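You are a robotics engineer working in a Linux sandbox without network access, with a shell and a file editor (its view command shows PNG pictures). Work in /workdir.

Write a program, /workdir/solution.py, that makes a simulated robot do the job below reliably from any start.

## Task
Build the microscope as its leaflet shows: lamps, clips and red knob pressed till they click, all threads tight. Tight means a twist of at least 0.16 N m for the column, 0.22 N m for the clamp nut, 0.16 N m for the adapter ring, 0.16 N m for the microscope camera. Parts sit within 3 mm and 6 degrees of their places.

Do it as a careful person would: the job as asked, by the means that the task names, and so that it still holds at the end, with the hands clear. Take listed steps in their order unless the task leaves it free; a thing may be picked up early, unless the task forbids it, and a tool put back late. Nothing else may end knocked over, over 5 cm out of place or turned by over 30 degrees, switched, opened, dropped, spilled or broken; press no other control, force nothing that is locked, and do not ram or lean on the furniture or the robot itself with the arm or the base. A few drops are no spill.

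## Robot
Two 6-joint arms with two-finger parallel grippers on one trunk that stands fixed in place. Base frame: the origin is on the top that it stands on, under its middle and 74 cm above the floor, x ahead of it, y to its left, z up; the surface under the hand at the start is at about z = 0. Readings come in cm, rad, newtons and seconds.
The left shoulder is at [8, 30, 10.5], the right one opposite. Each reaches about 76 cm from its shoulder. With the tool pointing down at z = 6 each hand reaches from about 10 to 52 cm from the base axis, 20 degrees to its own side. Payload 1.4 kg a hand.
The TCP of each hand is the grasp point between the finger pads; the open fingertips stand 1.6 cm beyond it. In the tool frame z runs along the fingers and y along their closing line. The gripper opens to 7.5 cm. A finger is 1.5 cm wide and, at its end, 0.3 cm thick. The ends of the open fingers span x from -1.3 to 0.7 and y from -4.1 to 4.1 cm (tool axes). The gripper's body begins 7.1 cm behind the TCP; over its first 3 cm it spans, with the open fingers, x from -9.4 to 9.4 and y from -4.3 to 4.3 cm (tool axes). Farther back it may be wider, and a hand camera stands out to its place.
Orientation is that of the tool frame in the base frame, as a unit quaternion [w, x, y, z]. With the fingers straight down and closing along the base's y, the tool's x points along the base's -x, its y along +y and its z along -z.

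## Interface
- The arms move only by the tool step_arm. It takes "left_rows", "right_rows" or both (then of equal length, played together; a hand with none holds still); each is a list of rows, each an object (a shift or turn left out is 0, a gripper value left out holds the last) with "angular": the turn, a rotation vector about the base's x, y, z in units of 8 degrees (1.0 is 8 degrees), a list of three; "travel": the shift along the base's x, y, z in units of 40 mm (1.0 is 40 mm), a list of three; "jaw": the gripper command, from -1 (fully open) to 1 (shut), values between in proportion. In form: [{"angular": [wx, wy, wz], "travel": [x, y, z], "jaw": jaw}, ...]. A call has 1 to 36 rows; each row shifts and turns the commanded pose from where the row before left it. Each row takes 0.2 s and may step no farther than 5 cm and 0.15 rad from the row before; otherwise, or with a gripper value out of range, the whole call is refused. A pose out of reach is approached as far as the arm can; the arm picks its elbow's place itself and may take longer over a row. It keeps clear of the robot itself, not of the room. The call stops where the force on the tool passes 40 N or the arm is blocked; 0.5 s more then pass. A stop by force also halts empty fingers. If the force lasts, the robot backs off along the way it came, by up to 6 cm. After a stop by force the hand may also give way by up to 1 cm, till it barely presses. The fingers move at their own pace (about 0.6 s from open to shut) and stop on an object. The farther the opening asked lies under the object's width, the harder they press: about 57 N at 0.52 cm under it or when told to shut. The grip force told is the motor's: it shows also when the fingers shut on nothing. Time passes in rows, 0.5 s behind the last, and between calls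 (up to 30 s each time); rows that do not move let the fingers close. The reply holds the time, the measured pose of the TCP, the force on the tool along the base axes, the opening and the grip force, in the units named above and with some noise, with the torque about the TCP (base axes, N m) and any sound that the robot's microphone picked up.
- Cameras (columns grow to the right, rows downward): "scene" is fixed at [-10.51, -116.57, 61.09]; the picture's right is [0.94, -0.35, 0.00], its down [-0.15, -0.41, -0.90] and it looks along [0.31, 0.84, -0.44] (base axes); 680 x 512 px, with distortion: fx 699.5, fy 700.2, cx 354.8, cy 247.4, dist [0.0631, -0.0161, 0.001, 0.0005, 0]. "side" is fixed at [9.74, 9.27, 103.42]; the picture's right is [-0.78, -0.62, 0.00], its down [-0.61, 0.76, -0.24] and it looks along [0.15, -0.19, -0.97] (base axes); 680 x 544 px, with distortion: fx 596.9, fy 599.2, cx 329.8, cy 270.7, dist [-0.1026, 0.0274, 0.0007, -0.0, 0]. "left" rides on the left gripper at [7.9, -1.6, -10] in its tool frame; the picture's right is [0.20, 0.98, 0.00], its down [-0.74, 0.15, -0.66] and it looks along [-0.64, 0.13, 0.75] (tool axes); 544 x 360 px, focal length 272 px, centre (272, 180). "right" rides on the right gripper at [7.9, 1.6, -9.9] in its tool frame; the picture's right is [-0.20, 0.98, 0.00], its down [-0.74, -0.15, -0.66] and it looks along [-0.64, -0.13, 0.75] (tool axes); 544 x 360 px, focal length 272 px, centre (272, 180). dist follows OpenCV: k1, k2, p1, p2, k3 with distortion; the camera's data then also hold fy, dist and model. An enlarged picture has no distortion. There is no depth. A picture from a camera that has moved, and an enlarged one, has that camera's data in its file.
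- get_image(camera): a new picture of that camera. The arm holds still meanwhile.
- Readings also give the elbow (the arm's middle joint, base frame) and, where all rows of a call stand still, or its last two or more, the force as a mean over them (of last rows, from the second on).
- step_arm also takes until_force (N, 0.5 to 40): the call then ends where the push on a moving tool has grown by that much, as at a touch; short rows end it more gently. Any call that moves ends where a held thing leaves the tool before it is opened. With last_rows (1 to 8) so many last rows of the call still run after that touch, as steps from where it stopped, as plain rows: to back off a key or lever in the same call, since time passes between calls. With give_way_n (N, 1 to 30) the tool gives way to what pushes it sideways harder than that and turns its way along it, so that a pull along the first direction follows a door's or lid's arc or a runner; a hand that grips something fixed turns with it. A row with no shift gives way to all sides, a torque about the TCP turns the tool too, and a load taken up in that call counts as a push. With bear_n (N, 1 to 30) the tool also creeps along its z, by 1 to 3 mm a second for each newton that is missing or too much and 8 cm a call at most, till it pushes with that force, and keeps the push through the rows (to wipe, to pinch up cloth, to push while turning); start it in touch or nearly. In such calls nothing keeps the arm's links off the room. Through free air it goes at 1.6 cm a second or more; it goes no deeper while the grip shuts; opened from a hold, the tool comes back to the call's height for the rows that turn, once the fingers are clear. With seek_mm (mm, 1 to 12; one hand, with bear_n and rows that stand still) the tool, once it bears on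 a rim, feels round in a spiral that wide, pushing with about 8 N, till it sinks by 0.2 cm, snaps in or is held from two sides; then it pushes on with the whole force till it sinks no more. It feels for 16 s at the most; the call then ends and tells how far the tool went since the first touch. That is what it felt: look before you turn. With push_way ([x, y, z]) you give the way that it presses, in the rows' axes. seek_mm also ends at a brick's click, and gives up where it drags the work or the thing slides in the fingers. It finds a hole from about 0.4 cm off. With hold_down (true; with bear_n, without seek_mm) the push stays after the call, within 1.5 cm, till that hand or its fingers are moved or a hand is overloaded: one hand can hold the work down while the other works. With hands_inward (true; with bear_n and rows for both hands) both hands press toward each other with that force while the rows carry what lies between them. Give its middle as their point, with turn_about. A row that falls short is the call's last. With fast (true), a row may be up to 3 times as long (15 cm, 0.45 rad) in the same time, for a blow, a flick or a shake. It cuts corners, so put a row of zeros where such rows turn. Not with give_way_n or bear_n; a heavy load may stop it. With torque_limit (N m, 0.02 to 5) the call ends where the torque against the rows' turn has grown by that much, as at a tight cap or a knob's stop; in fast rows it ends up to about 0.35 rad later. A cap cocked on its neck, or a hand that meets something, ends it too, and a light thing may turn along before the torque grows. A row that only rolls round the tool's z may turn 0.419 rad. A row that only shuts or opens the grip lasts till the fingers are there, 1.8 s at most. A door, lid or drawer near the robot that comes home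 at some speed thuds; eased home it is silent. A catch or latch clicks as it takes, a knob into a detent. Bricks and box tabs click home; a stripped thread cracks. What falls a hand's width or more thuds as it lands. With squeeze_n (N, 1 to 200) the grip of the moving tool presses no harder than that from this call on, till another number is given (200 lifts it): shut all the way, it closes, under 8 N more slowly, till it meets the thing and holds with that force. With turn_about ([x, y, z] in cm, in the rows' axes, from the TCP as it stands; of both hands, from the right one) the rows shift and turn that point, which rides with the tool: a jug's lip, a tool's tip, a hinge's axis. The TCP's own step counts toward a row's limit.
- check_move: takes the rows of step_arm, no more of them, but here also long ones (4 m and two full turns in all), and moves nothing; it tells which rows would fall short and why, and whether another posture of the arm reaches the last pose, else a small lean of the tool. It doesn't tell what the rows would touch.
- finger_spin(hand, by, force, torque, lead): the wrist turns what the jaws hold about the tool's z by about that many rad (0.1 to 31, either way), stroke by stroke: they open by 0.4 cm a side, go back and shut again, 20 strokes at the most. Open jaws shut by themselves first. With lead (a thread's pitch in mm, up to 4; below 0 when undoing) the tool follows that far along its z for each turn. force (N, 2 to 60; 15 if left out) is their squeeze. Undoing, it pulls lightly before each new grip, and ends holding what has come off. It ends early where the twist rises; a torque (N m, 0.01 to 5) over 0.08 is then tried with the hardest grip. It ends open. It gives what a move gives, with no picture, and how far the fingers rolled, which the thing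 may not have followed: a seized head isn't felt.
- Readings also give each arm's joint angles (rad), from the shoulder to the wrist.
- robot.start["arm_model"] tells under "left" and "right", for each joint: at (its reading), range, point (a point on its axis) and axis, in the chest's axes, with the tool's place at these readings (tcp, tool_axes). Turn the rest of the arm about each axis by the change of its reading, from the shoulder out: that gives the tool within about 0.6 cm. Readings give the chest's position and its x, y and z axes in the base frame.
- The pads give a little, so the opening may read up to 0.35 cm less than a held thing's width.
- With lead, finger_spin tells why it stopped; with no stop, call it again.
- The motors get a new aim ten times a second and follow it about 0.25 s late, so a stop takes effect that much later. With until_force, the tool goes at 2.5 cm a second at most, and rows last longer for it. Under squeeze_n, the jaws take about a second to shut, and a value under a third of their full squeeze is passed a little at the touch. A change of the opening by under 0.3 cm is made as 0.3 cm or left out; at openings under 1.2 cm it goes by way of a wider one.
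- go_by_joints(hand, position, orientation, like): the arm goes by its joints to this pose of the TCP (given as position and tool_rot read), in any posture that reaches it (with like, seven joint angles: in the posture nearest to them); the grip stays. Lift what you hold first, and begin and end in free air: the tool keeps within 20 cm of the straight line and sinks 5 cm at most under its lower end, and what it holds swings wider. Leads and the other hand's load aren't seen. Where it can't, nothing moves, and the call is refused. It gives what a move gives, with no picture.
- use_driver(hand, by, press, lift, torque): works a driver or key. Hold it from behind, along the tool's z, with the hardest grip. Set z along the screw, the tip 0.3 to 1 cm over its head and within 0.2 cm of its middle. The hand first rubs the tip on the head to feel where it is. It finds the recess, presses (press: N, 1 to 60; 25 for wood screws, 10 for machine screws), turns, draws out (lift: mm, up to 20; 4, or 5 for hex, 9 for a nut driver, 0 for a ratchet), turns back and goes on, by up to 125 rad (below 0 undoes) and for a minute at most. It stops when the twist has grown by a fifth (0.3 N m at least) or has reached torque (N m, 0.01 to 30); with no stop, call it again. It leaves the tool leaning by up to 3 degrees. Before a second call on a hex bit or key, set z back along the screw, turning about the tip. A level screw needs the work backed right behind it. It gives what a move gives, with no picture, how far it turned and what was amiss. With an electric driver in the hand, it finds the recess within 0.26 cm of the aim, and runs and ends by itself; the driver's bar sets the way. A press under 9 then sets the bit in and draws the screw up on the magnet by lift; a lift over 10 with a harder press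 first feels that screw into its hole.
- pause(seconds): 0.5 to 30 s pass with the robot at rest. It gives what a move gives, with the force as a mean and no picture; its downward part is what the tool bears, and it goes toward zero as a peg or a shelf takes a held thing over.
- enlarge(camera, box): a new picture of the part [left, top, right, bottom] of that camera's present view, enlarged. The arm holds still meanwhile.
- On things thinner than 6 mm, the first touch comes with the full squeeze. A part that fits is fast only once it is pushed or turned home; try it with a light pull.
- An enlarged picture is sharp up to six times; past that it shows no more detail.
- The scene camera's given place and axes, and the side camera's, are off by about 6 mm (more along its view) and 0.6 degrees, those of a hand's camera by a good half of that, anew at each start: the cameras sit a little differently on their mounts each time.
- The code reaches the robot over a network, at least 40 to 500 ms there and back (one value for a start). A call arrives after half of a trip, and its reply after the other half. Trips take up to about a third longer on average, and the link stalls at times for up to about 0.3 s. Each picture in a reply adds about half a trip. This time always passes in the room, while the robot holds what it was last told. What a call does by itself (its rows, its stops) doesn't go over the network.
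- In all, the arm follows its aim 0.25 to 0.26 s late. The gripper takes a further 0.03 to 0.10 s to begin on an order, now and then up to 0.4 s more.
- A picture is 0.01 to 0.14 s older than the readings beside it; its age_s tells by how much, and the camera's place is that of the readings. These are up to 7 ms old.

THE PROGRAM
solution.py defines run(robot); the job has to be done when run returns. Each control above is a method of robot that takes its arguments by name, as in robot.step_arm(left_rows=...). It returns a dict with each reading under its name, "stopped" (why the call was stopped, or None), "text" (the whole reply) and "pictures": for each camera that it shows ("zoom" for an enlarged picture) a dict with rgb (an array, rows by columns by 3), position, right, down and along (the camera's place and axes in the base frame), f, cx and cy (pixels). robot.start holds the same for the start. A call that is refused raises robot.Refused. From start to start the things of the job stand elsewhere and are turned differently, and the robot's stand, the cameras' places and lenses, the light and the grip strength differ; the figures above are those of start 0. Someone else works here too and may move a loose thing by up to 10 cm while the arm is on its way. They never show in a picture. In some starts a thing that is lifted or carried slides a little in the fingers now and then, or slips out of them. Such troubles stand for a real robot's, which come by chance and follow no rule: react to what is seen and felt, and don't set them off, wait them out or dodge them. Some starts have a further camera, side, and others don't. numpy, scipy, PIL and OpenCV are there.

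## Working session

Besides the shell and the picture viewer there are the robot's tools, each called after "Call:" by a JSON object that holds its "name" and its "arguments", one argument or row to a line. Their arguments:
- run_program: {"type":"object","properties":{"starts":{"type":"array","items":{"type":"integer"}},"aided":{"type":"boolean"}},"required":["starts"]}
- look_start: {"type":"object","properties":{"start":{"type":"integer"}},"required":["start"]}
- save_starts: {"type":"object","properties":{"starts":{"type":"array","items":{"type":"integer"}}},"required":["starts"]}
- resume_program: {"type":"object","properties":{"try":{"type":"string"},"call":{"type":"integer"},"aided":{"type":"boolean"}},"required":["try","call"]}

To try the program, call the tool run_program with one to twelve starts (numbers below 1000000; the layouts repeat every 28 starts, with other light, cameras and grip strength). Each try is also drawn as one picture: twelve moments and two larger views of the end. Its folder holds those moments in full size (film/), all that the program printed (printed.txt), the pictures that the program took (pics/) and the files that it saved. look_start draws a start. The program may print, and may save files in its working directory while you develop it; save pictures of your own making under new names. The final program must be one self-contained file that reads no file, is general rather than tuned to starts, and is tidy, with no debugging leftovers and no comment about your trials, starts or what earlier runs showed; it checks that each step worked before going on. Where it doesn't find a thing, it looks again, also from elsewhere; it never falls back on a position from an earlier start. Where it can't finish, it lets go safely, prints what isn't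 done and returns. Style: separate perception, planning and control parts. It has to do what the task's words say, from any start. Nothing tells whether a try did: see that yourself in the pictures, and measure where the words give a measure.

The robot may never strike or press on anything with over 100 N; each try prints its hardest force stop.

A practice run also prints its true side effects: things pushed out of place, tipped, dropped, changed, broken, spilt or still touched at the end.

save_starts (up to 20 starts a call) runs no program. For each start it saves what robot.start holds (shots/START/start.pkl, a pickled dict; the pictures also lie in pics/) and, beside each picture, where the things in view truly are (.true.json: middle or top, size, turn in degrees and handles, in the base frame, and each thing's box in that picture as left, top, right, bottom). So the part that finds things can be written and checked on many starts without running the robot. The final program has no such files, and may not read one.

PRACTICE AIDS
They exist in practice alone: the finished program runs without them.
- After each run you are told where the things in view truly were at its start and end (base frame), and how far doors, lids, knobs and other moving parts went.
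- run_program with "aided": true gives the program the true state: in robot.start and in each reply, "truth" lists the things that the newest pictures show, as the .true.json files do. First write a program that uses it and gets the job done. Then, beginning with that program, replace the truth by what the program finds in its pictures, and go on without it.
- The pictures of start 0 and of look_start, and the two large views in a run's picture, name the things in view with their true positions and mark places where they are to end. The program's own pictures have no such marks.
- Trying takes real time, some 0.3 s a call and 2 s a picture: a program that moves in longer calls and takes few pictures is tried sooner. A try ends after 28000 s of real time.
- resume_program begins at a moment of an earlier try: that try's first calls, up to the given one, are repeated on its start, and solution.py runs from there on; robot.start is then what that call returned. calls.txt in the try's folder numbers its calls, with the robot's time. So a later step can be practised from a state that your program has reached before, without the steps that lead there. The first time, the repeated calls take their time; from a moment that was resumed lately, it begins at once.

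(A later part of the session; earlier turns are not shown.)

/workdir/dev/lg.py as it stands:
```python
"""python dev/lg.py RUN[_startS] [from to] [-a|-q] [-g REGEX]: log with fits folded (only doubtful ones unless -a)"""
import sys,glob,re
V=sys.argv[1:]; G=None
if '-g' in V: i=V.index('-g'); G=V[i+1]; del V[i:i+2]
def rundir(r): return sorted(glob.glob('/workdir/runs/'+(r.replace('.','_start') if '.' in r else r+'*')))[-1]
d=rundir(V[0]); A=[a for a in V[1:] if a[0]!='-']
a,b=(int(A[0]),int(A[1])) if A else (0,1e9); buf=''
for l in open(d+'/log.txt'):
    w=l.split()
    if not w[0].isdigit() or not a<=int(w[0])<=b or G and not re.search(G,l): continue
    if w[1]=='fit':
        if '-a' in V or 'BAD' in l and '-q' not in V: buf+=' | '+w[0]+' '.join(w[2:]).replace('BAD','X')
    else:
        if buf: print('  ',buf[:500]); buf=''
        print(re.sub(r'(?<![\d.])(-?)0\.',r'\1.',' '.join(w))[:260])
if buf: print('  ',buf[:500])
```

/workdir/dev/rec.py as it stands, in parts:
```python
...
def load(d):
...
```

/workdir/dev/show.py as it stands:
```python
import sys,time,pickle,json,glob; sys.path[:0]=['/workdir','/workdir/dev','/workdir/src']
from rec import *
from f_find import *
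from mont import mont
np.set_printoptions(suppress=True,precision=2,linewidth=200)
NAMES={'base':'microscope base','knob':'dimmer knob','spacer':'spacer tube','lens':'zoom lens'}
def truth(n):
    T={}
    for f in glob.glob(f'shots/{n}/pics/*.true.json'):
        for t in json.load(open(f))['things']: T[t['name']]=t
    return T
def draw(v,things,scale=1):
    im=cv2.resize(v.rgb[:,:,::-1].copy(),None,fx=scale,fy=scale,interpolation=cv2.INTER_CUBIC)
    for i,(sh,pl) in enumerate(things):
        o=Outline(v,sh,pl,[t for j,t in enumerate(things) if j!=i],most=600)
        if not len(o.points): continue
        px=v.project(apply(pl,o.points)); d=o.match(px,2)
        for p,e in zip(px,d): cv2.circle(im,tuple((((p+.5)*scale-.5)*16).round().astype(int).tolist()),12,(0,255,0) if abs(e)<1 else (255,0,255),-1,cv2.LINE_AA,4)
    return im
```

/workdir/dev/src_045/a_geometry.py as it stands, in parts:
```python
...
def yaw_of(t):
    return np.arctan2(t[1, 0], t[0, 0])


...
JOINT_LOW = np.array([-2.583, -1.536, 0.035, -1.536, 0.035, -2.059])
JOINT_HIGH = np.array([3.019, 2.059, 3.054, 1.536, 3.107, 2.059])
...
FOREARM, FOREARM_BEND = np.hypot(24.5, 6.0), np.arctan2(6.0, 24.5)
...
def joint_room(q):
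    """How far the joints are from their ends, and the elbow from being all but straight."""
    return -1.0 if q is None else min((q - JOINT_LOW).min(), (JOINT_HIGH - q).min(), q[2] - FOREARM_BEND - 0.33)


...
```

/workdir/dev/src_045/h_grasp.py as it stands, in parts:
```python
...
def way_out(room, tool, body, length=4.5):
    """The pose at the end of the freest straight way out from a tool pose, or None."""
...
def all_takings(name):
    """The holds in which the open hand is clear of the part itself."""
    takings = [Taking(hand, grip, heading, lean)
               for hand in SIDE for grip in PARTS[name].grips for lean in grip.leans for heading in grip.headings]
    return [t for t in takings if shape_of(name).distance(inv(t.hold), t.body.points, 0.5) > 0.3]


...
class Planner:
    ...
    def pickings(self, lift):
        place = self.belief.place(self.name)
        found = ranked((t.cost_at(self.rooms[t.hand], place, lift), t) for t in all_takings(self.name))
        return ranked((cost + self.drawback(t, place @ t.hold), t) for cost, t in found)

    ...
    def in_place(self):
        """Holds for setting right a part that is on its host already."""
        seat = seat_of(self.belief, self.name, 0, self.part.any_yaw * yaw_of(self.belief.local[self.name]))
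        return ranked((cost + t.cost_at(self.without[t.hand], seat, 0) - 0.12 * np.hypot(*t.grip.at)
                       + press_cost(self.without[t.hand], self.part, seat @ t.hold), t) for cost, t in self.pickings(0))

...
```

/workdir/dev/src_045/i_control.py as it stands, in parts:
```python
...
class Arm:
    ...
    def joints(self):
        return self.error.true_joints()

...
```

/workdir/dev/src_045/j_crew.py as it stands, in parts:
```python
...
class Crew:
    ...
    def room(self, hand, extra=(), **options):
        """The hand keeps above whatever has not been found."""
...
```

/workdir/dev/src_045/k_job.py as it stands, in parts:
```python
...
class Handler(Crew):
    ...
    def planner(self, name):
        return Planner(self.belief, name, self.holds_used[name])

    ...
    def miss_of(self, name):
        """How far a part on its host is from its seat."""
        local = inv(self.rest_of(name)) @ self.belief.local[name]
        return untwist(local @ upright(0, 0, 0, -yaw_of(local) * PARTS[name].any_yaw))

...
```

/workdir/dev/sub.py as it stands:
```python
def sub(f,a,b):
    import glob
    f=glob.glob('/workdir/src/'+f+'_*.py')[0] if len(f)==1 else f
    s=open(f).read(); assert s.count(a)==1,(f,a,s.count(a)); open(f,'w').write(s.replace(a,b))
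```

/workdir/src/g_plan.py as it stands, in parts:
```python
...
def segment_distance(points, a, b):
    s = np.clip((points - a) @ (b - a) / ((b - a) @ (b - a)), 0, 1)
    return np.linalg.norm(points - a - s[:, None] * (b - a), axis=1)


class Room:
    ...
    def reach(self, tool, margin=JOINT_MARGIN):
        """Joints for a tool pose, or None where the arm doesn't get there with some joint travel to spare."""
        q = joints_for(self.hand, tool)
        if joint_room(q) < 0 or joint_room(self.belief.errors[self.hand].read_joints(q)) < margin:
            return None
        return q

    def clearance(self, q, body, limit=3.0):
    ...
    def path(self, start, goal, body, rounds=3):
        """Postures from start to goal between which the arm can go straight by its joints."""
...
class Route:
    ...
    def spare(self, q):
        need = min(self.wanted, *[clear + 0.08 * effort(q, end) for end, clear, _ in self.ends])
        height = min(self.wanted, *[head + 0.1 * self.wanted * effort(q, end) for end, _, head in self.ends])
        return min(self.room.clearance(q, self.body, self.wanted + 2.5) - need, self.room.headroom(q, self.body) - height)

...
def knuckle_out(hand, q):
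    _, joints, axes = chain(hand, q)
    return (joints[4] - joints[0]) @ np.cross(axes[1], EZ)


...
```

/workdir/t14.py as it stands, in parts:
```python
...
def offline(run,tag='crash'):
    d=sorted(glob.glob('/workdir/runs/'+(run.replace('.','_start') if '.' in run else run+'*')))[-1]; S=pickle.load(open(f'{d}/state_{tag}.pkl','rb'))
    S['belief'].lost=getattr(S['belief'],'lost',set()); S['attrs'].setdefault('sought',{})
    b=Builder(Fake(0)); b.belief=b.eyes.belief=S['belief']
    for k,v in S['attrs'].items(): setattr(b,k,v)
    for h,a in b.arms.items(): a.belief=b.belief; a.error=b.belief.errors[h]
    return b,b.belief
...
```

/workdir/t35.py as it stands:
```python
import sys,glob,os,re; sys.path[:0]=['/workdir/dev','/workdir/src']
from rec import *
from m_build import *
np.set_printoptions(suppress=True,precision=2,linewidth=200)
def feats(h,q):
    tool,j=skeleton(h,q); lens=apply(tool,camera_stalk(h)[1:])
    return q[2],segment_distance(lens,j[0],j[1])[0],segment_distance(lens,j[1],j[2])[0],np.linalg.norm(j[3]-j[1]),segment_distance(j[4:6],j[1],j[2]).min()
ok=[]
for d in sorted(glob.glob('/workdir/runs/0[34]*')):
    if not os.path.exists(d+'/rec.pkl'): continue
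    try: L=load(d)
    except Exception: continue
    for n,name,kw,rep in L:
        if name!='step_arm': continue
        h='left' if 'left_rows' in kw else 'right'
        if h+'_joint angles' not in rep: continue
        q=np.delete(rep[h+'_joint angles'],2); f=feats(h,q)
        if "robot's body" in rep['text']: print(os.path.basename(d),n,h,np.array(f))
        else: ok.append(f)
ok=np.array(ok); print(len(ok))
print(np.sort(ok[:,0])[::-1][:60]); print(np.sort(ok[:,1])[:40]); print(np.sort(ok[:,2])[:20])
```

```bash
cd /workdir && cat >> t35.py <<'EOF'
seen=set()
for d in sorted(glob.glob('/workdir/runs/0[34]*')):
    if not os.path.exists(d+'/rec.pkl'): continue
    try: L=load(d)
    except Exception: continue
    for n,name,kw,rep in L:
        if name!='step_arm': continue
        h='left' if 'left_rows' in kw else 'right'
        if h+'_joint angles' not in rep: continue
        q=np.delete(rep[h+'_joint angles'],2); f=feats(h,q); key=(h,*np.round(q/0.3)); bad="robot's body" in rep['text']
        if bad or (q[2]>2.62 or f[1]<8.2) and key not in seen:
            seen.add(key); print('BAD' if bad else '   ',os.path.basename(d)[:3],n,h[0],q,np.array(f[1:]),np.round(rep[h+'_position']),round(rep[h+'_finger_gap'],1))
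EOF
python t35.py | tail -n +12 | sort -k1,1r -k5,5 | head -60
```

```text
[5.96 6.17 6.28 7.12 7.15 7.15 7.23 7.27 7.28 7.29 7.33 7.38 7.54 7.63 7.68 7.68 7.7  7.78 7.79 7.85]
BAD 045 1237 l [ 0.53 -0.73  2.52  0.84  1.83  0.31] [ 6.07  6.07 21.47 17.45] [23. 24.  8.] 6.1
BAD 045 838 l [ 0.92 -0.91  2.75  0.41  1.94  0.3 ] [ 9.05  9.21 16.05 14.78] [23. 16.  8.] 4.3
BAD 045 855 l [ 0.48 -0.66  2.7   0.53  1.86  0.33] [ 7.74  8.1  17.2  15.15] [25. 24.  3.] 4.9
BAD 045 963 l [ 1.23 -0.8   2.67  0.86  2.25  0.91] [ 9.81  9.97 17.97 13.63] [18. 19.  6.] 6.2
BAD 045 653 r [-0.2  -0.49  2.48  0.78  1.36 -0.43] [ 6.21  6.21 22.59 18.97] [ 25. -32.   6.] 4.3
BAD 045 1127 l [-0.35 -0.7   2.7   0.86  1.05 -1.  ] [ 7.79  8.23 17.34 12.95] [21. 30.  3.] 4.9
    045 1125 l [-0.4  -0.74  2.63  0.98  1.03 -1.05] [ 7.64  7.68 19.03 13.91] [20. 30.  5.] 4.9
    045 91 r [-0.46 -0.36  2.54  0.55  1.63  0.1 ] [ 8.19  8.19 21.1  19.2 ] [ 25. -40.   2.] 7.5
    045 89 r [-0.45 -0.4   2.46  0.66  1.63  0.1 ] [ 8.13  8.13 22.89 20.19] [ 26. -40.   5.] 7.5
    045 648 r [-0.19 -0.49  2.33  0.93  1.36 -0.42] [ 8.07  7.85 25.84 20.96] [ 26. -32.   9.] 4.3
    045 730 l [-0.01 -0.63  2.69  0.33  1.55 -0.06] [ 8.53  8.76 17.46 16.94] [30. 30.  5.] 4.9
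    045 686 l [-0.17 -0.64  2.7   0.45  1.3  -0.4 ] [ 7.19  7.63 17.2  15.78] [28. 31.  4.] 4.9
    045 59 r [-0.41 -0.66  2.66  0.71  1.8   0.47] [ 7.86  7.91 18.19 14.93] [ 21. -38.   3.] 7.5
    045 57 r [-0.41 -0.68  2.58  0.81  1.79  0.47] [ 7.7   7.7  20.15 16.31] [ 21. -38.   5.] 7.5
    045 1122 l [-0.47 -0.75  2.48  1.16  1.02 -1.11] [ 8.03  8.03 22.4  16.13] [20. 31.  8.] 4.9
    045 815 l [-0.08 -0.85  2.9  -0.09  1.08 -0.25] [12.56 13.06 12.34 14.37] [32. 25.  9.] 4.6
    045 818 l [ 0.01 -0.7   2.91 -0.25  1.17 -0.22] [14.22 14.87 12.09 15.1 ] [34. 24.  8.] 4.6
    045 636 l [ 0.02 -0.68  2.61  0.92  1.83  0.53] [ 7.15  7.15 19.51 14.87] [20. 32.  4.] 4.9
    045 633 l [ 0.06 -0.72  2.53  1.03  1.83  0.56] [ 7.8   7.79 21.42 16.04] [20. 31.  6.] 4.9
    045 706 r [ 0.07 -0.62  2.66  0.68  1.82  0.53] [ 8.86  8.91 18.36 15.3 ] [ 24. -31.   3.] 4.3
    045 825 l [ 0.08 -0.59  2.84 -0.3   1.24 -0.18] [16.11 16.38 13.96 17.36] [36. 23.  9.] 3.3
    045 859 l [ 0.15 -0.61  2.56  0.7   1.23 -0.67] [ 8.13  8.13 20.67 17.6 ] [25. 24.  6.] 4.9
    045 682 r [ 0.17 -0.33  2.91 -0.96  1.23 -1.41] [28.31 28.31 12.17 18.38] [ 41. -22.  16.] 3.1
    045 686 r [ 0.23 -0.23  2.83 -0.98  1.31 -1.42] [29.91 29.91 14.08 20.32] [ 43. -21.  17.] 3.1
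    045 927 r [ 0.25 -0.59  2.63  0.36  1.56 -0.  ] [ 9.34  9.35 19.05 18.44] [ 30. -24.   6.] 4.9
    045 688 r [ 0.26 -0.13  2.76 -1.01  1.33 -1.42] [31.73 31.73 15.93 22.06] [ 45. -20.  17.] 3.1
    045 972 l [ 0.27 -0.53  2.62  0.95  0.89 -1.46] [12.12 12.38 19.15 14.24] [18. 19.  3.] 6.2
    045 450 l [ 0.35 -0.7   2.7   0.43  1.08 -0.57] [ 9.3   9.56 17.29 16.02] [25. 17.  6.] 4.3
    045 844 r [ 0.41 -0.76  2.67  0.25  1.47 -0.07] [10.35 10.35 17.97 18.06] [ 30. -18.  10.] 3.2
    045 1090 l [ 0.42 -0.25  2.71 -0.29  2.33  0.25] [20.22 20.71 17.17 20.72] [38. 28.  6.] 4.7
    045 466 l [ 0.42 -0.65  2.69  0.13  1.4  -0.08] [12.04 12.06 17.51 18.42] [30. 16.  9.] 4.3
    045 471 l [ 0.42 -0.55  2.86 -0.14  1.4  -0.07] [12.69 13.81 13.44 15.81] [30. 16.  4.] 4.3
    045 494 l [ 0.45 -0.36  2.67  0.08  1.74  0.05] [13.29 13.76 18.09 19.35] [32. 20.  3.] 4.3
    045 495 l [ 0.45 -0.35  2.68  0.06  1.74  0.05] [13.53 14.07 17.88 19.31] [32. 20.  3.] 4.3
    045 497 l [ 0.45 -0.39  2.62  0.15  1.73  0.04] [13.19 13.37 19.15 20.01] [32. 20.  4.] 2.9
    045 947 r [ 0.47 -0.81  2.67  0.22  1.51 -0.01] [10.93 10.93 17.97 18.25] [ 30. -17.  12.] 2.7
    045 850 l [ 0.48 -0.68  2.6   0.64  1.86  0.32] [ 7.54  7.54 19.77 17.11] [25. 24.  6.] 4.9
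    045 857 l [ 0.48 -0.69  2.54  0.72  1.86  0.33] [ 7.33  7.33 21.   17.82] [25. 24.  7.] 4.9
    045 1088 l [ 0.49 -0.35  2.71 -0.18  2.4   0.3 ] [18.97 19.34 17.   19.9 ] [36. 27.  7.] 4.7
    045 489 l [ 0.51 -0.59  2.67  0.31  1.78  0.09] [ 9.95 10.08 18.14 17.78] [29. 21.  5.] 4.3
    045 1085 l [ 0.57 -0.43  2.71 -0.04  2.45  0.36] [17.59 17.85 17.17 19.17] [34. 26.  8.] 4.7
    045 918 r [ 0.81 -0.51  2.86 -0.76  2.81  1.62] [32.7  32.7  13.26 18.84] [ 35. -20.  20.] 1.7
    045 919 r [ 0.81 -0.51  2.86 -0.73  2.81  1.64] [32.76 32.76 13.44 18.91] [ 35. -20.  20.] 1.7
    045 906 r [ 0.93 -0.52  2.84 -0.68  2.97  1.68] [32.75 32.75 13.79 19.08] [ 34. -19.  20.] 3.2
    045 903 r [ 1.01 -0.56  2.81 -0.45  3.04  1.8 ] [32.14 32.14 14.48 18.72] [ 32. -18.  20.] 3.2
    045 902 r [ 1.03 -0.88  2.9  -0.31  2.96  1.84] [29.18 29.18 12.39 15.75] [ 30. -20.  21.] 3.2
    045 925 r [ 1.05 -0.59  2.85 -0.52  3.04  1.76] [31.64 31.64 13.61 18.17] [ 32. -18.  20.] 2.7
    045 972 r [ 1.05 -0.74  2.91 -0.56  2.57 -1.51] [15.18 14.96 12.14 16.83] [ 30. -20.  20.] 3.1
    045 960 l [ 1.08 -0.35  2.64 -0.4   1.62 -0.01] [21.88 21.88 18.81 22.91] [24. -2. 12.] 7.5
    045 1053 r [ 1.1  -0.73  2.8  -0.29  2.12  0.07] [17.5  17.5  14.95 18.34] [27. -8. 15.] 6.5
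    045 937 l [ 1.14 -0.34  2.63 -0.41  1.74  0.04] [22.4  22.4  18.98 23.1 ] [24. -2. 12.] 7.5
    045 1051 r [ 1.18 -0.86  2.82 -0.18  2.2   0.08] [15.68 15.68 14.35 17.07] [25. -9. 15.] 6.5
    045 961 l [ 1.23 -0.8   2.65  0.89  2.25  0.91] [ 9.65  9.74 18.43 13.94] [18. 19.  6.] 6.2
    045 913 r [ 1.27 -0.35  2.77 -0.38  2.54  0.34] [21.28 21.54 15.68 19.64] [27. -7.  9.] 7.5
    045 1045 r [ 1.3  -0.99  2.82 -0.06  2.31  0.09] [13.9  13.9  14.38 16.29] [ 23. -10.  16.] 6.5
    045 911 r [ 1.37 -0.43  2.76 -0.21  2.63  0.43] [19.93 20.17 15.86 18.85] [24. -8. 10.] 7.5
    045 908 r [ 1.47 -0.48  2.73 -0.01  2.71  0.55] [18.72 18.94 16.54 18.3 ] [22. -8. 10.] 7.5
    044 8 r [ 0.7  -0.46  2.85 -0.84  2.28 -1.54] [20.01 19.96 13.66 19.55] [ 37. -23.  21.] 3.1
    043 49 r [ 0.7  -0.46  2.85 -0.83  2.29 -1.54] [19.89 19.84 13.61 19.47] [ 37. -23.  21.] 3.1
```

```bash
cd /workdir && cat > e2.py <<'EOF'
import sys; sys.path.insert(0,'dev')
from sub import sub
sub('a','''    """How far the joints are from their ends, and the elbow from being all but straight."""
    return -1.0 if q is None else min((q - JOINT_LOW).min(), (JOINT_HIGH - q).min(), q[2] - FOREARM_BEND - 0.33)''',
'''    """How far the joints are from their ends, and the arm from being all but straight or folded onto itself."""
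    if q is None:
        return -1.0
    return min((q - JOINT_LOW).min(), (JOINT_HIGH - q).min(), q[2] - FOREARM_BEND - 0.33, 2.87 - q[2] - 0.3 * q[3])''')
sub('g','''        return (q for q in found if q is not None and knuckle_out(self.room.hand, q) > 7 and self.spare(q) > 0.2)''',
'''        return (q for q in found if joint_room(q) > 0 and knuckle_out(self.room.hand, q) > 7 and self.spare(q) > 0.2)''')
sub('g','segment_distance(lens, joints[0], joints[1])[0] - 6.3','segment_distance(lens, joints[0], joints[1])[0] - 6.6')
EOF
python e2.py; cat t3.py; cat t34.py; cat dev/fake.py | head -60; ls shots | wc -l
```

```text
import sys; sys.path.insert(0,'dev')
from show import *
from h_grasp import *
import pickle
def world(n):
    T=truth(n); b=Belief(); s=pickle.load(open(f'shots/{n}/start.pkl','rb'))
    for h in SIDE: b.read_joints(h,np.delete(s[h+'_joint angles'],2))
    off={'lamp bracket':(0,5.8),'focus arm':(0,5.4),'screen bracket':(-6.87,0)}
    for k in ON_TABLE:
        t=T.get(NAMES.get(k,k))
        if t: b.put(k,upright(*t['centre'][:2],0,t['yaw']*DEG)@upright(*off.get(k,(0,0))),spread(.1,1))
    t=T['stage plate']; b.put('tray',upright(*t['centre'][:2],0,t['yaw']*DEG)@upright(-2,7),spread(.1,1))
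    for k,l in ON_TRAY.items(): b.put(k,l,spread(.1,1),'tray')
    for k,p in (('nut',(30,27)),('adapter',(22,28)),('camera',(16,17))): b.put(k,upright(*p,0,.3),spread(.1,1))
    return b
def spots(b,k):
    g=np.mgrid[16:45:4,-30:27:4].reshape(2,-1).T; p=b.place(k)[:2,3]
    return g[np.argsort(np.linalg.norm(g-(.5*p+(13,-3)),axis=1))]
if __name__=='__main__':
  only=[a for a in sys.argv[1:] if not a.isdigit()]
  for n in [int(a) for a in sys.argv[1:] if a.isdigit()]:
    b=world(n); s=f'{n}:'
    for k,p in PARTS.items():
        if not only or k in only:
            t0=time.time(); P=Planner(b,k); ts=P.direct()
            if ts:
                c,t=ts[0]; pu=puttings(P.without[t.hand],k,t.grip,t.hold)[0]
                s+=f' | {k} {len(ts)} {t.hand[0]}{t.lean/DEG:.0f} c{c:.1f}'+(f' s{pu.slide:.1f}' if pu.slide>1 else '')
            else:
                F=P.pickings(p.lift+1.5); s+=f' | {k} DETOUR {len(F)}'
                for D in (P.by_table(F,spots(b,k)),P.by_hand(F)):
                    if D:
                        c,d=D[0]; t=d.first; s+=f' [{len(D)} c{c:.1f} {t.hand[0]}{t.lean/DEG:.0f} {d.place[:3,3].round().astype(int)}'+(f' {d.taker.hand[0]}{d.taker.lean/DEG:.0f}]' if d.taker else ']')
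                    else: s+=' [-]'
                s+=f' {time.time()-t0:.0f}s'
        b.put(k,p.seat,spread(.1,1),p.host)
    print(s,flush=True)
from t14 import *
for run,tag in (('045.10','trouble957'),('045.8','focus arm')):
    b,B=offline(run,tag); n='screen bracket'; p=b.planner(n); t=time.time()
    print(run,seat_of(B,n)[:3,3],yaw_of(seat_of(B,n))/DEG,'lies',B.place(n)[:3,3],yaw_of(B.place(n))/DEG)
    pk=p.pickings(1.5); print(len(pk),'pickings',len(p.direct()),'direct',[(t.hand[0],round(t.lean/DEG),round(t.heading/DEG),round(c,1)) for c,t in p.direct()[:8]])
    F=p.finals(2000); print(len(F),'finals',[(t.hand[0],round(t.lean/DEG),round(t.heading/DEG),round(c,1)) for c,t in F[:30]])
    print('table finals',len(p.finals(90,0.13)),'detours',len(p.detours(pk,b.free_spots(n))),'spots',len(b.free_spots(n)),time.time()-t)
    print(sorted({(t.hand[0],round(t.lean/DEG)) for c,t in F}))
"""dev only: a robot that just goes where it is told"""
import sys,pickle; sys.path.insert(0,'/workdir/src')
from a_geometry import *
class Fake:
    class Refused(Exception): pass
    def __init__(s,n):
        s.start=pickle.load(open(f'/workdir/shots/{n}/start.pkl','rb')); s.t=0; s.g={h:7.5 for h in SIDE}
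        s.T={h:chain(h,np.delete(s.start[h+'_joint angles'],2))[0] for h in SIDE}
    def rep(s):
        r=dict(s.start,time=s.t,stopped=None,pictures={})
        for h in SIDE:
            q=joints_for(h,s.T[h]); r[h+'_joint angles']=np.insert(q,2,0); r[h+'_finger_gap']=s.g[h]
            if joint_room(q)<0: print('LIMIT',h,q)
        return r
    def step_arm(s,**kw):
        for h in SIDE:
            for w in kw.get(h+'_rows',[]):
                t=np.array(w.get('travel',[0,0,0]))*4; a=np.array(w.get('angular',[0,0,0]))*8*DEG
                assert np.linalg.norm(t)<=5 and np.linalg.norm(a)<=.15
                s.T[h]=pose(s.T[h][:3,3]+t,rot(a)@s.T[h][:3,:3]); s.t+=.2
                if 'jaw' in w: s.g[h]=3.75*(1-w['jaw'])
        s.t+=.6; return s.rep()
    def get_image(s,camera): return dict(pictures={camera:s.start['pictures'][camera]})
48
```

```bash
cd /workdir && for s in 5 7 8 9 10; do echo "== $s"; python dev/lg.py 045.$s -q -g 'turn |TURN|TROUBLE|SAVED column' | awk '/TURN column/{f=1} f{ if($2=="turn") printf "%s:%s/%s ", int($3),$4,$(NF-1); else print $0} /SAVED column/{exit}'; done
```

```text
== 5
313 TURN column right 56.00 144.00 10
144:.04/.53 144:-.04/.49 144:.04/.45 144:.04/.40 144:.03/.32 144:.05/.26 144:.00/.20 28:.01/.14 28:.06/.14 28:.06/.14 28:.08/.14 28:.00/.14 28:-.03/.08 28:.05/.08 28:-.02/.08 28:.12/.08 28:.06/.08 28:.05/.02 28:.07/.02 28:.06/.02 28:.01/.02 28:.27/.02 25:.48/-.04 367 SAVED column wall 654 cpu 105
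== 7
298 TURN column right 63.00 144.00 7
144:-.08/.56 144:-.03/.53 144:.00/.48 144:.02/.42 144:-.05/.38 144:.08/.28 144:-.01/.24 28:.06/.16 28:.04/.16 28:.09/.16 28:.05/.16 28:.03/.16 28:.09/.12 28:.06/.12 28:.02/.12 28:.06/.12 28:-.03/.12 28:.05/.07 28:.08/.07 28:.00/.07 28:.04/.07 28:.20/.07 28:.20/-.01 28:.06/-.01 28:.31/-.01 25:.24/.02 28:.23/.02 28:.18/.02 28:.17/.02 28:.28/.02 25:.32/.02 28:.22/.02 28:.14/.02 28:.41/.02 25:.41/.02 374 SAVED column wall 650 cpu 89
== 8
299 TURN column right 56.00 144.00 10
144:.07/.56 144:.03/.53 144:-.01/.47 144:.02/.41 144:.00/.34 144:-.03/.28 144:.02/.22 28:.11/.15 28:.02/.15 28:.08/.15 28:.04/.15 28:.03/.15 28:.02/.11 28:.06/.11 28:.02/.11 28:.05/.11 28:.04/.11 28:.03/.04 28:.10/.04 28:.07/.04 28:.07/.04 28:.36/.04 25:.32/.02 28:.25/-.00 25:.31/.01 28:.22/-.01 28:.33/-.01 25:.32/.01 28:.21/-.00 28:.38/-.00 25:.30/.01 28:.21/-.00 28:.27/-.00 25:.34/.01 28:.35/-.01 25:.34/.01 28:.17/-.00 28:.29/-.00 25:.41/.00 393 SAVED column wall 669 cpu 98
== 9
276 TURN column right 56.00 144.00 10
144:-.01/.58 144:.01/.54 144:.04/.46 144:.03/.39 144:.06/.33 144:.05/.27 144:-.00/.21 28:.00/.16 28:-.02/.16 28:.07/.16 28:.00/.16 28:-.01/.16 28:.04/.11 28:.02/.11 28:.06/.11 28:.03/.11 28:-.02/.11 28:.04/.06 28:.03/.06 28:.02/.06 28:.03/.06 28:.23/.06 28:.39/-.00 25:.25/-.00 28:.19/-.02 28:.30/-.02 25:.25/-.01 28:.22/-.01 28:.23/-.01 28:.12/-.01 28:.28/-.01 25:.28/-.01 28:.25/-.01 25:.19/-.01 28:.18/-.01 28:.29/-.01 25:.17/-.02 28:.20/-.02 28:.27/-.02 25:.08/-.01 28:.23/-.02 28:.26/-.02 25:.16/-.01 28:.24/-.02 25:.12/-.01 379 TROUBLE the column doesn't get tight
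383 TURN column right 56.00 144.00 10
28:.37/-.01 25:.29/-.01 28:.36/-.01 25:.23/-.01 28:.38/-.02 25:.11/-.01 28:.25/-.02 25:.18/-.02 28:.49/-.02 25:.13/-.02 28:.25/-.02 25:.25/-.02 28:.12/-.02 28:.26/-.02 25:.41/-.02 434 SAVED column wall 778 cpu 90
== 10
694 TURN column right 56.00 144.00 10
144:.01/.53 144:.06/.50 144:.01/.44 144:.02/.39 144:-.00/.33 144:.01/.27 144:.00/.20 28:.04/.15 28:.06/.15 28:.08/.15 28:.07/.15 28:-.01/.15 28:.06/.08 28:.04/.08 28:.06/.08 28:.07/.08 28:.00/.08 28:.07/.03 28:.03/.03 28:.07/.03 28:.11/.03 28:.20/.03 28:.27/-.02 25:.55/-.03 749 TROUBLE the right hand was stopped: the arm can't take that pose from this posture
752 TURN column right 56.00 144.00 10
28:.30/-.04 25:.49/-.05 765 SAVED column wall 1242 cpu 263Exception ignored on flushing sys.stdout:
BrokenPipeError: [Errno 32] Broken pipe
```

```bash
cd /workdir && for s in 5 7 9; do echo "== $s"; python dev/lg.py 045.$s -q | awk '/SAVED washer/{f=1} f{ if($2=="turn") printf "%s:%s/%s ", int($3),$4,$(NF-1); else if ($2 ~ /TURN|TAKE|ARMS|REDO|TROUBLE|SAVED|RATCHET|askew|END/) print "\n" substr($0,1,150)}' | grep -v '^$' | head -60; done
```

```text
== 5
684 SAVED washer wall 1122 cpu 165
686 TAKE nut left 42.00 348.00 .50 (0, 0)
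712 END nut [ .03 .01 .71 -.16 -.19 . ]
715 TAKE screen bracket right 56.00 180.00 .25 (7, 0)
734 TURN nut left 56.00 108.00 .50
108:.04/.71 108:.01/.67 108:-.01/.63 108:-.06/.60 108:.04/.57 108:.02/.53 108:.02/.49 108:.03/.46 108:.06/.42 108:.01/.37 108:.03/.33 108:.03/.31 108:.04/.27 108:.09/.23 108:.02/.19 27:.12/.14 27:.10/.14 27:.09/.14 27:.02/.14 27:.08/.12 27:.13/.12 27:.07/.12 27:.03/.12 27:.09/.06 27:.08/.06 27:.05/.06 27:.04/.06 27:.07/.03 27:.12/.03 27:.12/.03 27:.09/.03 27:.06/.03 27:.03/.03 27:.13/.03 27:.10/.03 27:.15/.01 27:.24/.01 27:.27/.01 25:.47/.01 
832 ARMS [ . -.36 -.22 -2.23] [-.04 -.26 .03 1.41] [ .05 -.85 .3 1.4 ] [.22 .21 .34]
832 REDO lamp bracket
834 TAKE lamp bracket left 70.00 36.00 .25 (0, -10.0)
861 END lamp bracket [-.03 -.08 .01 .03 .22 .28]
865 ARMS [ .01 -.56 .03 -.37] [ .01 -.6 .1 2.92] [ .04 -1.23 -.31 2.44] [.19 .19 .65]
869 ARMS [ .01 -.41 -. -.2 ] [ .01 -.36 .1 3.2 ] [ .04 -1.22 -.06 2.89] [.15 .15 .24]
869 REDO focus arm
872 TAKE focus arm left 28.00 60.00 .80 (0, -10.0)
897 END focus arm [ .01 -.02 -.04 -.28 .04 .39]
901 ARMS [-. -.43 -.46 -2.7 ] [-.05 -.41 .11 .12] [ .03 -.99 . -.2 ] [.13 .16 .46]
905 ARMS [-. -.36 -.45 -2.62] [-.04 -.38 .11 .15] [ .03 -.93 .01 -.24] [.11 .14 .22]
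905 REDO lamp bracket
908 TAKE lamp bracket right 77.00 108.00 .25 (0, -10.0)
931 END lamp bracket [ .01 -.05 -. -.1 -.01 -.3 ]
935 ARMS [ . -.07 -.01 -.13] [-.02 -.17 .06 2.7 ] [ .04 -1.26 -.06 .74] [.14 .15 .51]
939 ARMS [ . -.15 -.09 -.12] [-.02 -.2 -.01 2.67] [ .04 -1.02 .12 1.74] [.12 .13 .18]
939 REDO focus arm
942 TAKE focus arm right 28.00 72.00 .80 (0, -10.0)
967 END focus arm [-.14 .03 .05 -.29 -1.18 -1.35]
971 ARMS [-.01 .05 -.11 -2.87] [ .03 .2 -.45 .3 ] [ .03 -.93 .52 .73] [.15 .21 .48]
975 ARMS [-.01 -.11 -.22 -2.71] [ .03 .08 -.4 .29] [ .03 -.96 .23 .12] [.13 .17 .32]
975 REDO lamp bracket
978 TAKE lamp bracket left 77.00 84.00 .25 (0, -10.0)
1002 END lamp bracket [-.02 -.05 -.01 -.3 -.18 -.29]
1002 TROUBLE the lamp bracket doesn't stay true
1002 SAVED trouble1002 wall 2605 cpu 250
1008 ARMS [ .01 -.4 -.26 -.89] [ .03 .17 -.01 1.24] [ .03 -.91 .01 1.05] [.15 .15 .46]
1012 ARMS [ . -.3 -.23 -.85] [.03 .16 .04 1.29] [ .03 -.9 -.04 .84] [.13 .13 .22]
1012 REDO focus arm
1015 TAKE focus arm left 56.00 96.00 .80 (0, -10.0)
1034 END focus arm [ .02 -.08 .06 .08 .33 1.44]
1038 ARMS [-. -.21 -.34 -.91] [ .04 .04 -. 1.16] [ .02 -.84 -.36 .32] [.15 .17 .47]
1042 ARMS [-. -.13 -.41 -.78] [.03 .07 .05 1.29] [ .02 -.79 -.28 .61] [.13 .15 .23]
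1042 REDO focus arm
1045 TAKE focus arm right 84.00 120.00 .80 (0, -10.0)
1075 END focus arm [-.02 .01 .05 .09 -.25 .03]
1079 ARMS [-.02 -.17 .01 .71] [ .02 -. .04 .3 ] [ .03 -.93 .04 -.46] [.23 .17 .5 ]
1083 ARMS [-.02 -.7 -.29 .47] [ .01 -.03 .03 .33] [ .03 -.93 .06 -.38] [.19 .15 .18]
1083 SAVED nut wall 2802 cpu 274
1085 TAKE lens left 70.00 24.00 6.75 (0, 0)
1120 END lens [-.06 -.09 .1 -.25 .04 . ]
1120 SAVED lens wall 2879 cpu 280
1122 TAKE adapter left 35.00 324.00 .25 (0, 0)
1127 TROUBLE the left hand was stopped: the arm would meet the robot's body
1127 SAVED trouble1127 wall 2889 cpu 282
1131 TAKE adapter left 35.00 288.00 .25 (0, 0)
1158 END adapter [.03 .02 .23 .31 .42 . ]
1158 TURN adapter left 63.00 126.00 .25
126:.08/.22 126:.06/.22 126:.04/.18 31:.12/.16 31:.04/.16 31:.06/.16 31:.01/.16 31:.02/.16 31:.06/.16 31:.04/.16 31:.01/.16 31:.05/.14 31:.08/.14 31:.11/.14 31:-.04/.14 31:.11/.11 31:.05/.11 31:.05/.11 31:.05/.11 31:.06/.08 31:.07/.08 31:.03/.08 31:.04/.08 31:.09/.06 31:.10/.06 31:-.01/.06 31:.03/.06 31:.05/.03 31:.06/.03 31:.04/.03 31:.05/.03 31:.08/-.00 31:.06/-.00 31:.09/-.00 31:.02/-.00 31:.07/-.04 31:.08/-.04 31:.07/-.04 31:.05/-.04 31:.07/-.04 31:.06/-.04 31:-.00/-.04 31:.05/-.04 
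1235 SAVED adapter wall 3359 cpu 297
1237 TROUBLE the left arm was stopped on its way: the arm would meet the robot's body
1237 SAVED trouble1237 wall 3362 cpu 298
1240 TAKE camera left 35.00 180.00 1.20 (0, 0)
1268 END camera [ . -.01 .26 -.85 .28 -. ]
== 7
631 SAVED washer wall 1024 cpu 135
633 TAKE nut left 21.00 36.00 .50 (0, 0)
654 TAKE nut right 35.00 156.00 .50 (0, 0)
680 END nut [-.01 .07 .74 .1 -.1 -. ]
683 TAKE screen bracket right 21.00 180.00 -1.10 (13.5, .88)
701 TURN nut left 63.00 96.00 .50
96:.00/.76 96:.08/.74 96:.03/.68 96:.07/.67 96:.04/.64 96:.10/.61 96:-.04/.57 96:.04/.55 96:.14/.52 96:.14/.48 96:.06/.44 96:.10/.40 96:.15/.39 96:.05/.35 96:.03/.31 96:-.00/.28 96:.06/.24 96:.08/.20 32:.10/.17 32:.10/.17 32:.02/.17 32:.08/.13 32:.11/.13 32:-.00/.13 32:.04/.10 32:.02/.10 32:.18/.10 32:.10/.08 32:.13/.08 32:.11/.08 32:.13/.05 32:.17/.05 32:.12/.05 32:.18/.06 32:.12/.06 32:.57/.06 25:.41/.05 32:.56/.05 25:.44/.05 
809 ARMS [ .04 -.13 .21 -1.1 ] [-.01 -.35 .07 -.19] [ .08 -1.04 .28 .43] [.2 .2 .56]
813 ARMS [ .04 -.18 .17 -1.08] [-. -.38 .04 -.17] [ .08 -1.31 .18 .12] [.16 .16 .32]
813 SAVED nut wall 1993 cpu 168
815 TAKE lens left 70.00 336.00 6.75 (0, 0)
848 END lens [ .05 -.01 .17 -.3 .24 -. ]
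848 SAVED lens wall 2056 cpu 174
850 TAKE adapter left 35.00 .00 .25 (0, 0)
855 TROUBLE the left hand was stopped: the arm would meet the robot's body
855 SAVED trouble855 wall 2063 cpu 176
859 TAKE adapter left 35.00 312.00 .25 (0, 0)
888 END adapter [-.04 -.02 .3 -.07 .06 . ]
888 TURN adapter left 70.00 132.00 .25
132:.05/.27 132:.06/.21 132:.03/.20 33:.06/.16 33:.07/.16 33:.05/.16 33:.05/.16 132:.03/.17 33:.08/.12 33:.02/.12 33:.11/.12 33:-.01/.12 33:.02/.12 33:-.01/.12 33:.05/.12 33:.01/.12 33:.04/.08 33:.04/.08 33:.05/.08 33:.05/.08 33:.10/.01 33:.09/.01 33:.12/.01 33:.04/.01 33:.10/.02 33:.05/.02 33:.07/.02 33:.05/.02 33:.05/-.02 33:.09/-.02 33:.07/-.02 33:.06/-.02 33:.11/-.04 33:.07/-.04 33:.04/-.04 33:.01/-.04 
956 SAVED adapter wall 2525 cpu 189
958 TAKE camera left 42.00 90.00 2.00 (0, 0)
963 TROUBLE the left hand was stopped: the arm would meet the robot's body
963 SAVED trouble963 wall 2533 cpu 192
967 TAKE camera left 42.00 .00 2.00 (0, 0)
999 END camera [-.02 -.01 .38 .49 .97 .01]
999 RATCHET .00 102.00 88.00 276.00
999 TURN camera right 56.00 102.00 2.80
35:.01/.35 89:.08/.34 89:.05/.31 90:.05/.29 90:.04/.27 90:-.01/.21 90:.03/.22 91:.01/.21 30:.10/.06 30:.02/.06 30:.05/.06 30:.06/.11 30:.03/.11 30:-.01/.11 30:.04/.15 30:.03/.15 30:.12/.15 30:.08/.15 30:.13/.15 30:.02/.15 30:.08/.05 30:.10/.05 30:.04/.05 30:.05/.09 30:.06/.09 30:.06/.09 30:.08/.06 30:.11/.06 30:.09/.06 30:.08/.05 30:.09/.05 30:.04/.05 30:.07/.05 30:.14/.05 30:.06/.05 30:.04/.04 30:.03/.04 30:.03/.04 -8:.01/.05 
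1086 TAKE lens left 88.00 276.00 6.20 (0, 0)
9:.18/.06 9:.22/.06 9:.30/.06 9:.26/.06 9:.48/.06 -46:.14/.06 9:.29/.06 9:.69/.06 
1114 askew 67.67
67:.03/.03 
1119 askew -1.69
-1:-.00/.04 
1122 askew 1.43
1129 ARMS [ .05 -.23 .01 -6.36] [ . .01 .14 -9.08] [ .03 .21 .37 -6.04] [.27 .18 .71]
1133 ARMS [ .04 .04 -.22 -6.48] [-. .15 .21 -9.05] [ .03 -.03 .22 -6.74] [.2 .14 .3 ]
1133 REDO focus arm
1133 TROUBLE no way to take the focus arm
1133 SAVED trouble1133 wall 3195 cpu 222
1139 ARMS [ .04 .06 -.01 -6.87] [ .01 .2 .22 -9.13] [ .03 -.19 .46 -6.06] [.17 .15 .75]
1143 ARMS [ .04 .07 -.06 -6.86] [ .01 .24 .22 -9.12] [ .03 -.5 .47 -6.22] [.15 .13 .27]
1143 REDO focus arm
1143 TROUBLE no way to take the focus arm
1143 SAVED trouble1143 wall 3210 cpu 226
1149 ARMS [ .04 .07 -.16 -6.91] [ .02 .24 .34 -9.08] [ .04 -.43 .5 -6.15] [.16 .14 .76]
1153 ARMS [ .04 .09 -.21 -6.91] [ .01 .28 .36 -9.06] [ .02 -.81 .32 -6.79] [.14 .13 .39]
1153 REDO focus arm
1153 TROUBLE no way to take the focus arm
1153 SAVED trouble1153 wall 3223 cpu 231
1159 ARMS [ .04 .1 -.22 -6.98] [ .02 .39 .06 -9.08] [ .03 -.87 .38 -6.92] [.15 .14 .78]
1163 ARMS [ .03 .08 -.21 -6.98] [ .02 .38 .07 -9.08] [ .03 -1.41 .08 -8.05] [.13 .13 .24]
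1163 REDO focus arm
1163 TROUBLE no way to take the focus arm
1163 SAVED trouble1163 wall 3238 cpu 235
1169 ARMS [ .04 .09 -.26 -6.99] [ .03 .44 -.13 -8.99] [ .03 -1.22 .2 -7.35] [.15 .14 .82]
1173 ARMS [ .03 .04 -.27 -6.98] [ .02 .44 -.1 -9. ] [ .03 -1.44 .12 -7.88] [.14 .13 .24]
1173 REDO focus arm
1173 TROUBLE no way to take the focus arm
== 9
728 SAVED washer wall 1232 cpu 158
730 TAKE nut left 42.00 .00 .50 (0, 0)
758 END nut [ .03 -.03 .97 .3 -.19 -. ]
760 TAKE screen bracket right 49.00 180.00 .25 (9.5, 0)
776 TURN nut left 56.00 114.00 .50
114:.04/.69 114:.04/.69 114:.07/.66 114:.01/.62 114:.01/.59 114:.10/.56 114:.03/.52 114:-.00/.48 114:.05/.47 114:.03/.42 114:.03/.37 114:.03/.34 114:.05/.29 114:.10/.26 114:-.00/.22 28:.03/.15 28:.05/.15 28:.02/.15 28:.04/.15 28:.02/.15 28:.05/.15 28:.02/.15 28:.04/.15 28:.10/.14 28:.10/.14 28:.06/.14 28:-.07/.14 28:.05/.06 28:.15/.06 28:.13/.06 28:.08/.06 28:.06/.02 28:.05/.02 28:.24/.02 28:.30/.02 25:.65/.09 
869 ARMS [ .02 .15 -.53 2.42] [-.02 -.15 -.14 2.95] [ .06 -.53 .23 1.11] [.22 .2 .31]
869 REDO focus arm
872 TAKE focus arm left 21.00 60.00 .80 (0, -10.0)
896 END focus arm [ . .04 .05 .16 -.05 .03]
900 ARMS [-.01 -.18 -.82 .3 ] [ .03 .19 -.04 -.23] [-. -.56 -.12 -2.02] [.13 .15 .38]
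900 REDO screen bracket
903 TAKE screen bracket right 21.00 .00 -1.10 (13.5, .88)
927 END screen bracket [-.12 -.07 .11 -.26 .17 .74]
931 ARMS [-.01 -.25 -.85 2.95] [ .01 -.07 -.18 2.9 ] [ .11 -.65 -.01 .36] [.17 .2 .65]
935 ARMS [-. -.31 -.78 2.97] [ .01 -.11 -.21 2.91] [ .1 -.77 .29 1.18] [.13 .15 .22]
935 REDO lamp bracket
937 TAKE lamp bracket left 70.00 36.00 .25 (0, -10.0)
962 END lamp bracket [ .02 -.03 .02 .07 .33 .37]
966 ARMS [ .02 -.04 .08 -.14] [.02 .22 . . ] [ .08 -.7 .42 -.83] [.14 .14 .51]
970 ARMS [ .02 -.02 -.02 -.14] [ .02 .21 -.03 .05] [ .07 -.79 .34 -1.38] [.12 .12 .23]
970 REDO screen bracket
972 TAKE screen bracket right 7.00 180.00 -1.10 (13.5, .88)
996 END screen bracket [-.13 .1 -.02 -.14 .14 .44]
1000 ARMS [ .01 -.12 -.31 1.59] [ .01 .11 -.19 2.28] [-.01 -.73 .23 1.32] [.14 .15 .47]
1004 ARMS [ .01 -.13 -.3 1.54] [ .01 .09 -.19 2.18] [-.01 -.81 .06 .55] [.12 .13 .28]
1004 REDO focus arm
1007 TAKE focus arm left 49.00 96.00 .80 (0, -10.0)
1035 END focus arm [-.01 .03 -. -.06 .02 .02]
1035 TROUBLE the focus arm doesn't stay true
1035 SAVED trouble1035 wall 2614 cpu 229
1041 ARMS [ .03 -.23 -.71 -.26] [-.01 -.24 -.17 -.34] [ .01 -.79 -.19 -2.09] [.16 .16 .42]
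1041 REDO screen bracket
1044 TAKE screen bracket left .00 180.00 -1.10 (13.5, .88)
1070 END screen bracket [-.08 .05 .05 -.3 -.14 -.29]
1074 ARMS [ .03 -.3 -.61 .99] [-.02 -.34 .04 1.25] [ .05 -.59 .12 .02] [.15 .17 .26]
1074 REDO focus arm
1077 TAKE focus arm right 21.00 84.00 .80 (0, -10.0)
1104 END focus arm [-.02 .06 .01 -.09 -.55 .09]
1108 ARMS [ .02 -.14 -.18 -.11] [-. -.07 -.4 .1 ] [ .02 -.56 . -1.42] [.15 .18 .21]
1108 REDO screen bracket
1111 TAKE screen bracket left -7.00 .00 -1.10 (13.5, .88)
1126 TROUBLE the base is not where it should be
1126 SAVED trouble1126 wall 2866 cpu 250
1168 TROUBLE the base is not to be found
1168 SAVED trouble1168 wall 3377 cpu 291
1203 TROUBLE the base is not to be found
1203 SAVED trouble1203 wall 3473 cpu 331
1205 TROUBLE the left hand was stopped: joint 4 at its end (1 is at the shoulder)
1205 SAVED trouble1205 wall 3475 cpu 331
1207 TROUBLE the left hand was stopped: joint 4 at its end (1 is at the shoulder)
1207 SAVED trouble1207 wall 3476 cpu 331
1209 TROUBLE the left hand was stopped: joint 4 at its end (1 is at the shoulder)
1209 SAVED trouble1209 wall 3476 cpu 331
1211 TROUBLE the left hand was stopped: joint 4 at its end (1 is at the shoulder)
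1211 SAVED trouble1211 wall 3477 cpu 331
1211 SAVED crash wall 3477 cpu 331
```

```bash
cd /workdir && cat > t36.py <<'EOF'
from t14 import *
b,B=offline('045.7','trouble1133'); n='focus arm'; p=b.planner(n)
print(B.place('base')[:3,3],yaw_of(B.place('base'))/DEG, b.miss_of(n))
place=B.place(n)
for h in SIDE:
    r=[]
    for t in all_takings(n):
        if t.hand!=h or not t.grip.spare: continue
        q=p.rooms[h].reach(place@t.hold)
        if q is not None: r.append((round(p.rooms[h].clearance(q,t.body,1.0),2),round(t.lean/DEG),round(t.heading/DEG)))
    print(h,len(r),sorted(r)[::-1][:25])
print([(round(c,1),t.hand[0],round(t.lean/DEG),round(t.heading/DEG),t.grip.at) for c,t in p.pickings(0)][:30])
print([(round(c,1),t.hand[0],round(t.lean/DEG),round(t.heading/DEG),t.grip.at) for c,t in p.in_place()][:30])
for c,t in p.in_place()[:25]: print(way_out(b.room(t.hand,other_arm=False),place@t.hold,t.body) is not None,end=' ')
EOF
python t36.py
```

```text
[36.11 -6.87 -0.15] -82.06416393887562 [ 0.02  0.01 -0.    0.    0.   -0.16]
left 54 [(np.float64(0.65), 84, 60), (np.float64(0.65), 77, 108), (np.float64(0.65), 77, 96), (np.float64(0.65), -56, 288), (np.float64(0.65), -56, 276), (np.float64(0.65), -77, 288), (np.float64(0.64), 84, 96), (np.float64(0.64), 84, 84), (np.float64(0.64), 84, 72), (np.float64(0.64), -49, 288), (np.float64(0.64), -49, 276), (np.float64(0.64), -63, 288), (np.float64(0.64), -70, 288), (np.float64(0.46), -42, 276), (np.float64(0.45), -42, 288), (np.float64(0.42), 77, 84), (np.float64(0.31), 77, 72), (np.float64(0.13), 77, 60), (np.float64(-0.07), 70, 60), (np.float64(-0.09), 63, 60), (np.float64(-0.09), 56, 108), (np.float64(-0.1), -28, 276), (np.float64(-0.12), 63, 84), (np.float64(-0.12), 63, 72), (np.float64(-0.12), 56, 96)]
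right 69 [(np.float64(0.65), 84, 120), (np.float64(0.65), 77, 108), (np.float64(0.65), 77, 96), (np.float64(0.65), -56, 252), (np.float64(0.65), -77, 252), (np.float64(0.65), -84, 252), (np.float64(0.64), 84, 108), (np.float64(0.64), 84, 96), (np.float64(0.64), 84, 84), (np.float64(0.64), 84, 72), (np.float64(0.64), -49, 252), (np.float64(0.64), -63, 252), (np.float64(0.64), -70, 252), (np.float64(0.48), -42, 252), (np.float64(0.46), -63, 240), (np.float64(0.44), -56, 240), (np.float64(0.43), -42, 240), (np.float64(0.42), 77, 84), (np.float64(0.42), -49, 240), (np.float64(0.37), 77, 120), (np.float64(0.31), 77, 72), (np.float64(-0.09), 56, 108), (np.float64(-0.12), 63, 84), (np.float64(-0.12), 63, 72), (np.float64(-0.12), 56, 96)]
[(np.float64(1.5), 'l', 84, 60, (0, -10.0)), (np.float64(1.5), 'l', 84, 72, (0, -10.0)), (np.float64(1.5), 'l', 84, 84, (0, -10.0)), (np.float64(1.6), 'l', 77, 96, (0, -10.0)), (np.float64(1.6), 'r', 84, 84, (0, -10.0)), (np.float64(1.6), 'l', 84, 96, (0, -10.0)), (np.float64(1.6), 'r', 84, 120, (0, -10.0)), (np.float64(1.6), 'l', 77, 84, (0, -10.0)), (np.float64(1.6), 'r', 84, 96, (0, -10.0)), (np.float64(1.6), 'l', 77, 108, (0, -10.0)), (np.float64(1.7), 'r', 84, 108, (0, -10.0)), (np.float64(1.7), 'l', 77, 72, (0, -10.0)), (np.float64(1.8), 'r', 77, 84, (0, -10.0)), (np.float64(1.9), 'r', 77, 72, (0, -10.0)), (np.float64(1.9), 'r', 77, 96, (0, -10.0)), (np.float64(2.0), 'r', 77, 108, (0, -10.0)), (np.float64(2.1), 'r', 84, 72, (0, -10.0)), (np.float64(2.1), 'r', 77, 120, (0, -10.0)), (np.float64(2.1), 'l', 77, 60, (0, -10.0)), (np.float64(3.7), 'l', -49, 288, (0, -10.0)), (np.float64(3.7), 'r', -49, 252, (0, -10.0)), (np.float64(3.7), 'r', -42, 252, (0, -10.0)), (np.float64(3.8), 'l', -56, 288, (0, -10.0)), (np.float64(3.8), 'r', -56, 252, (0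, -10.0)), (np.float64(3.8), 'r', -42, 240, (0, -10.0)), (np.float64(3.8), 'l', -42, 288, (0, -10.0)), (np.float64(3.8), 'l', -63, 288, (0, -10.0)), (np.float64(3.8), 'r', -49, 240, (0, -10.0)), (np.float64(3.9), 'r', -63, 252, (0, -10.0)), (np.float64(3.9), 'l', -70, 288, (0, -10.0))]
[]
```

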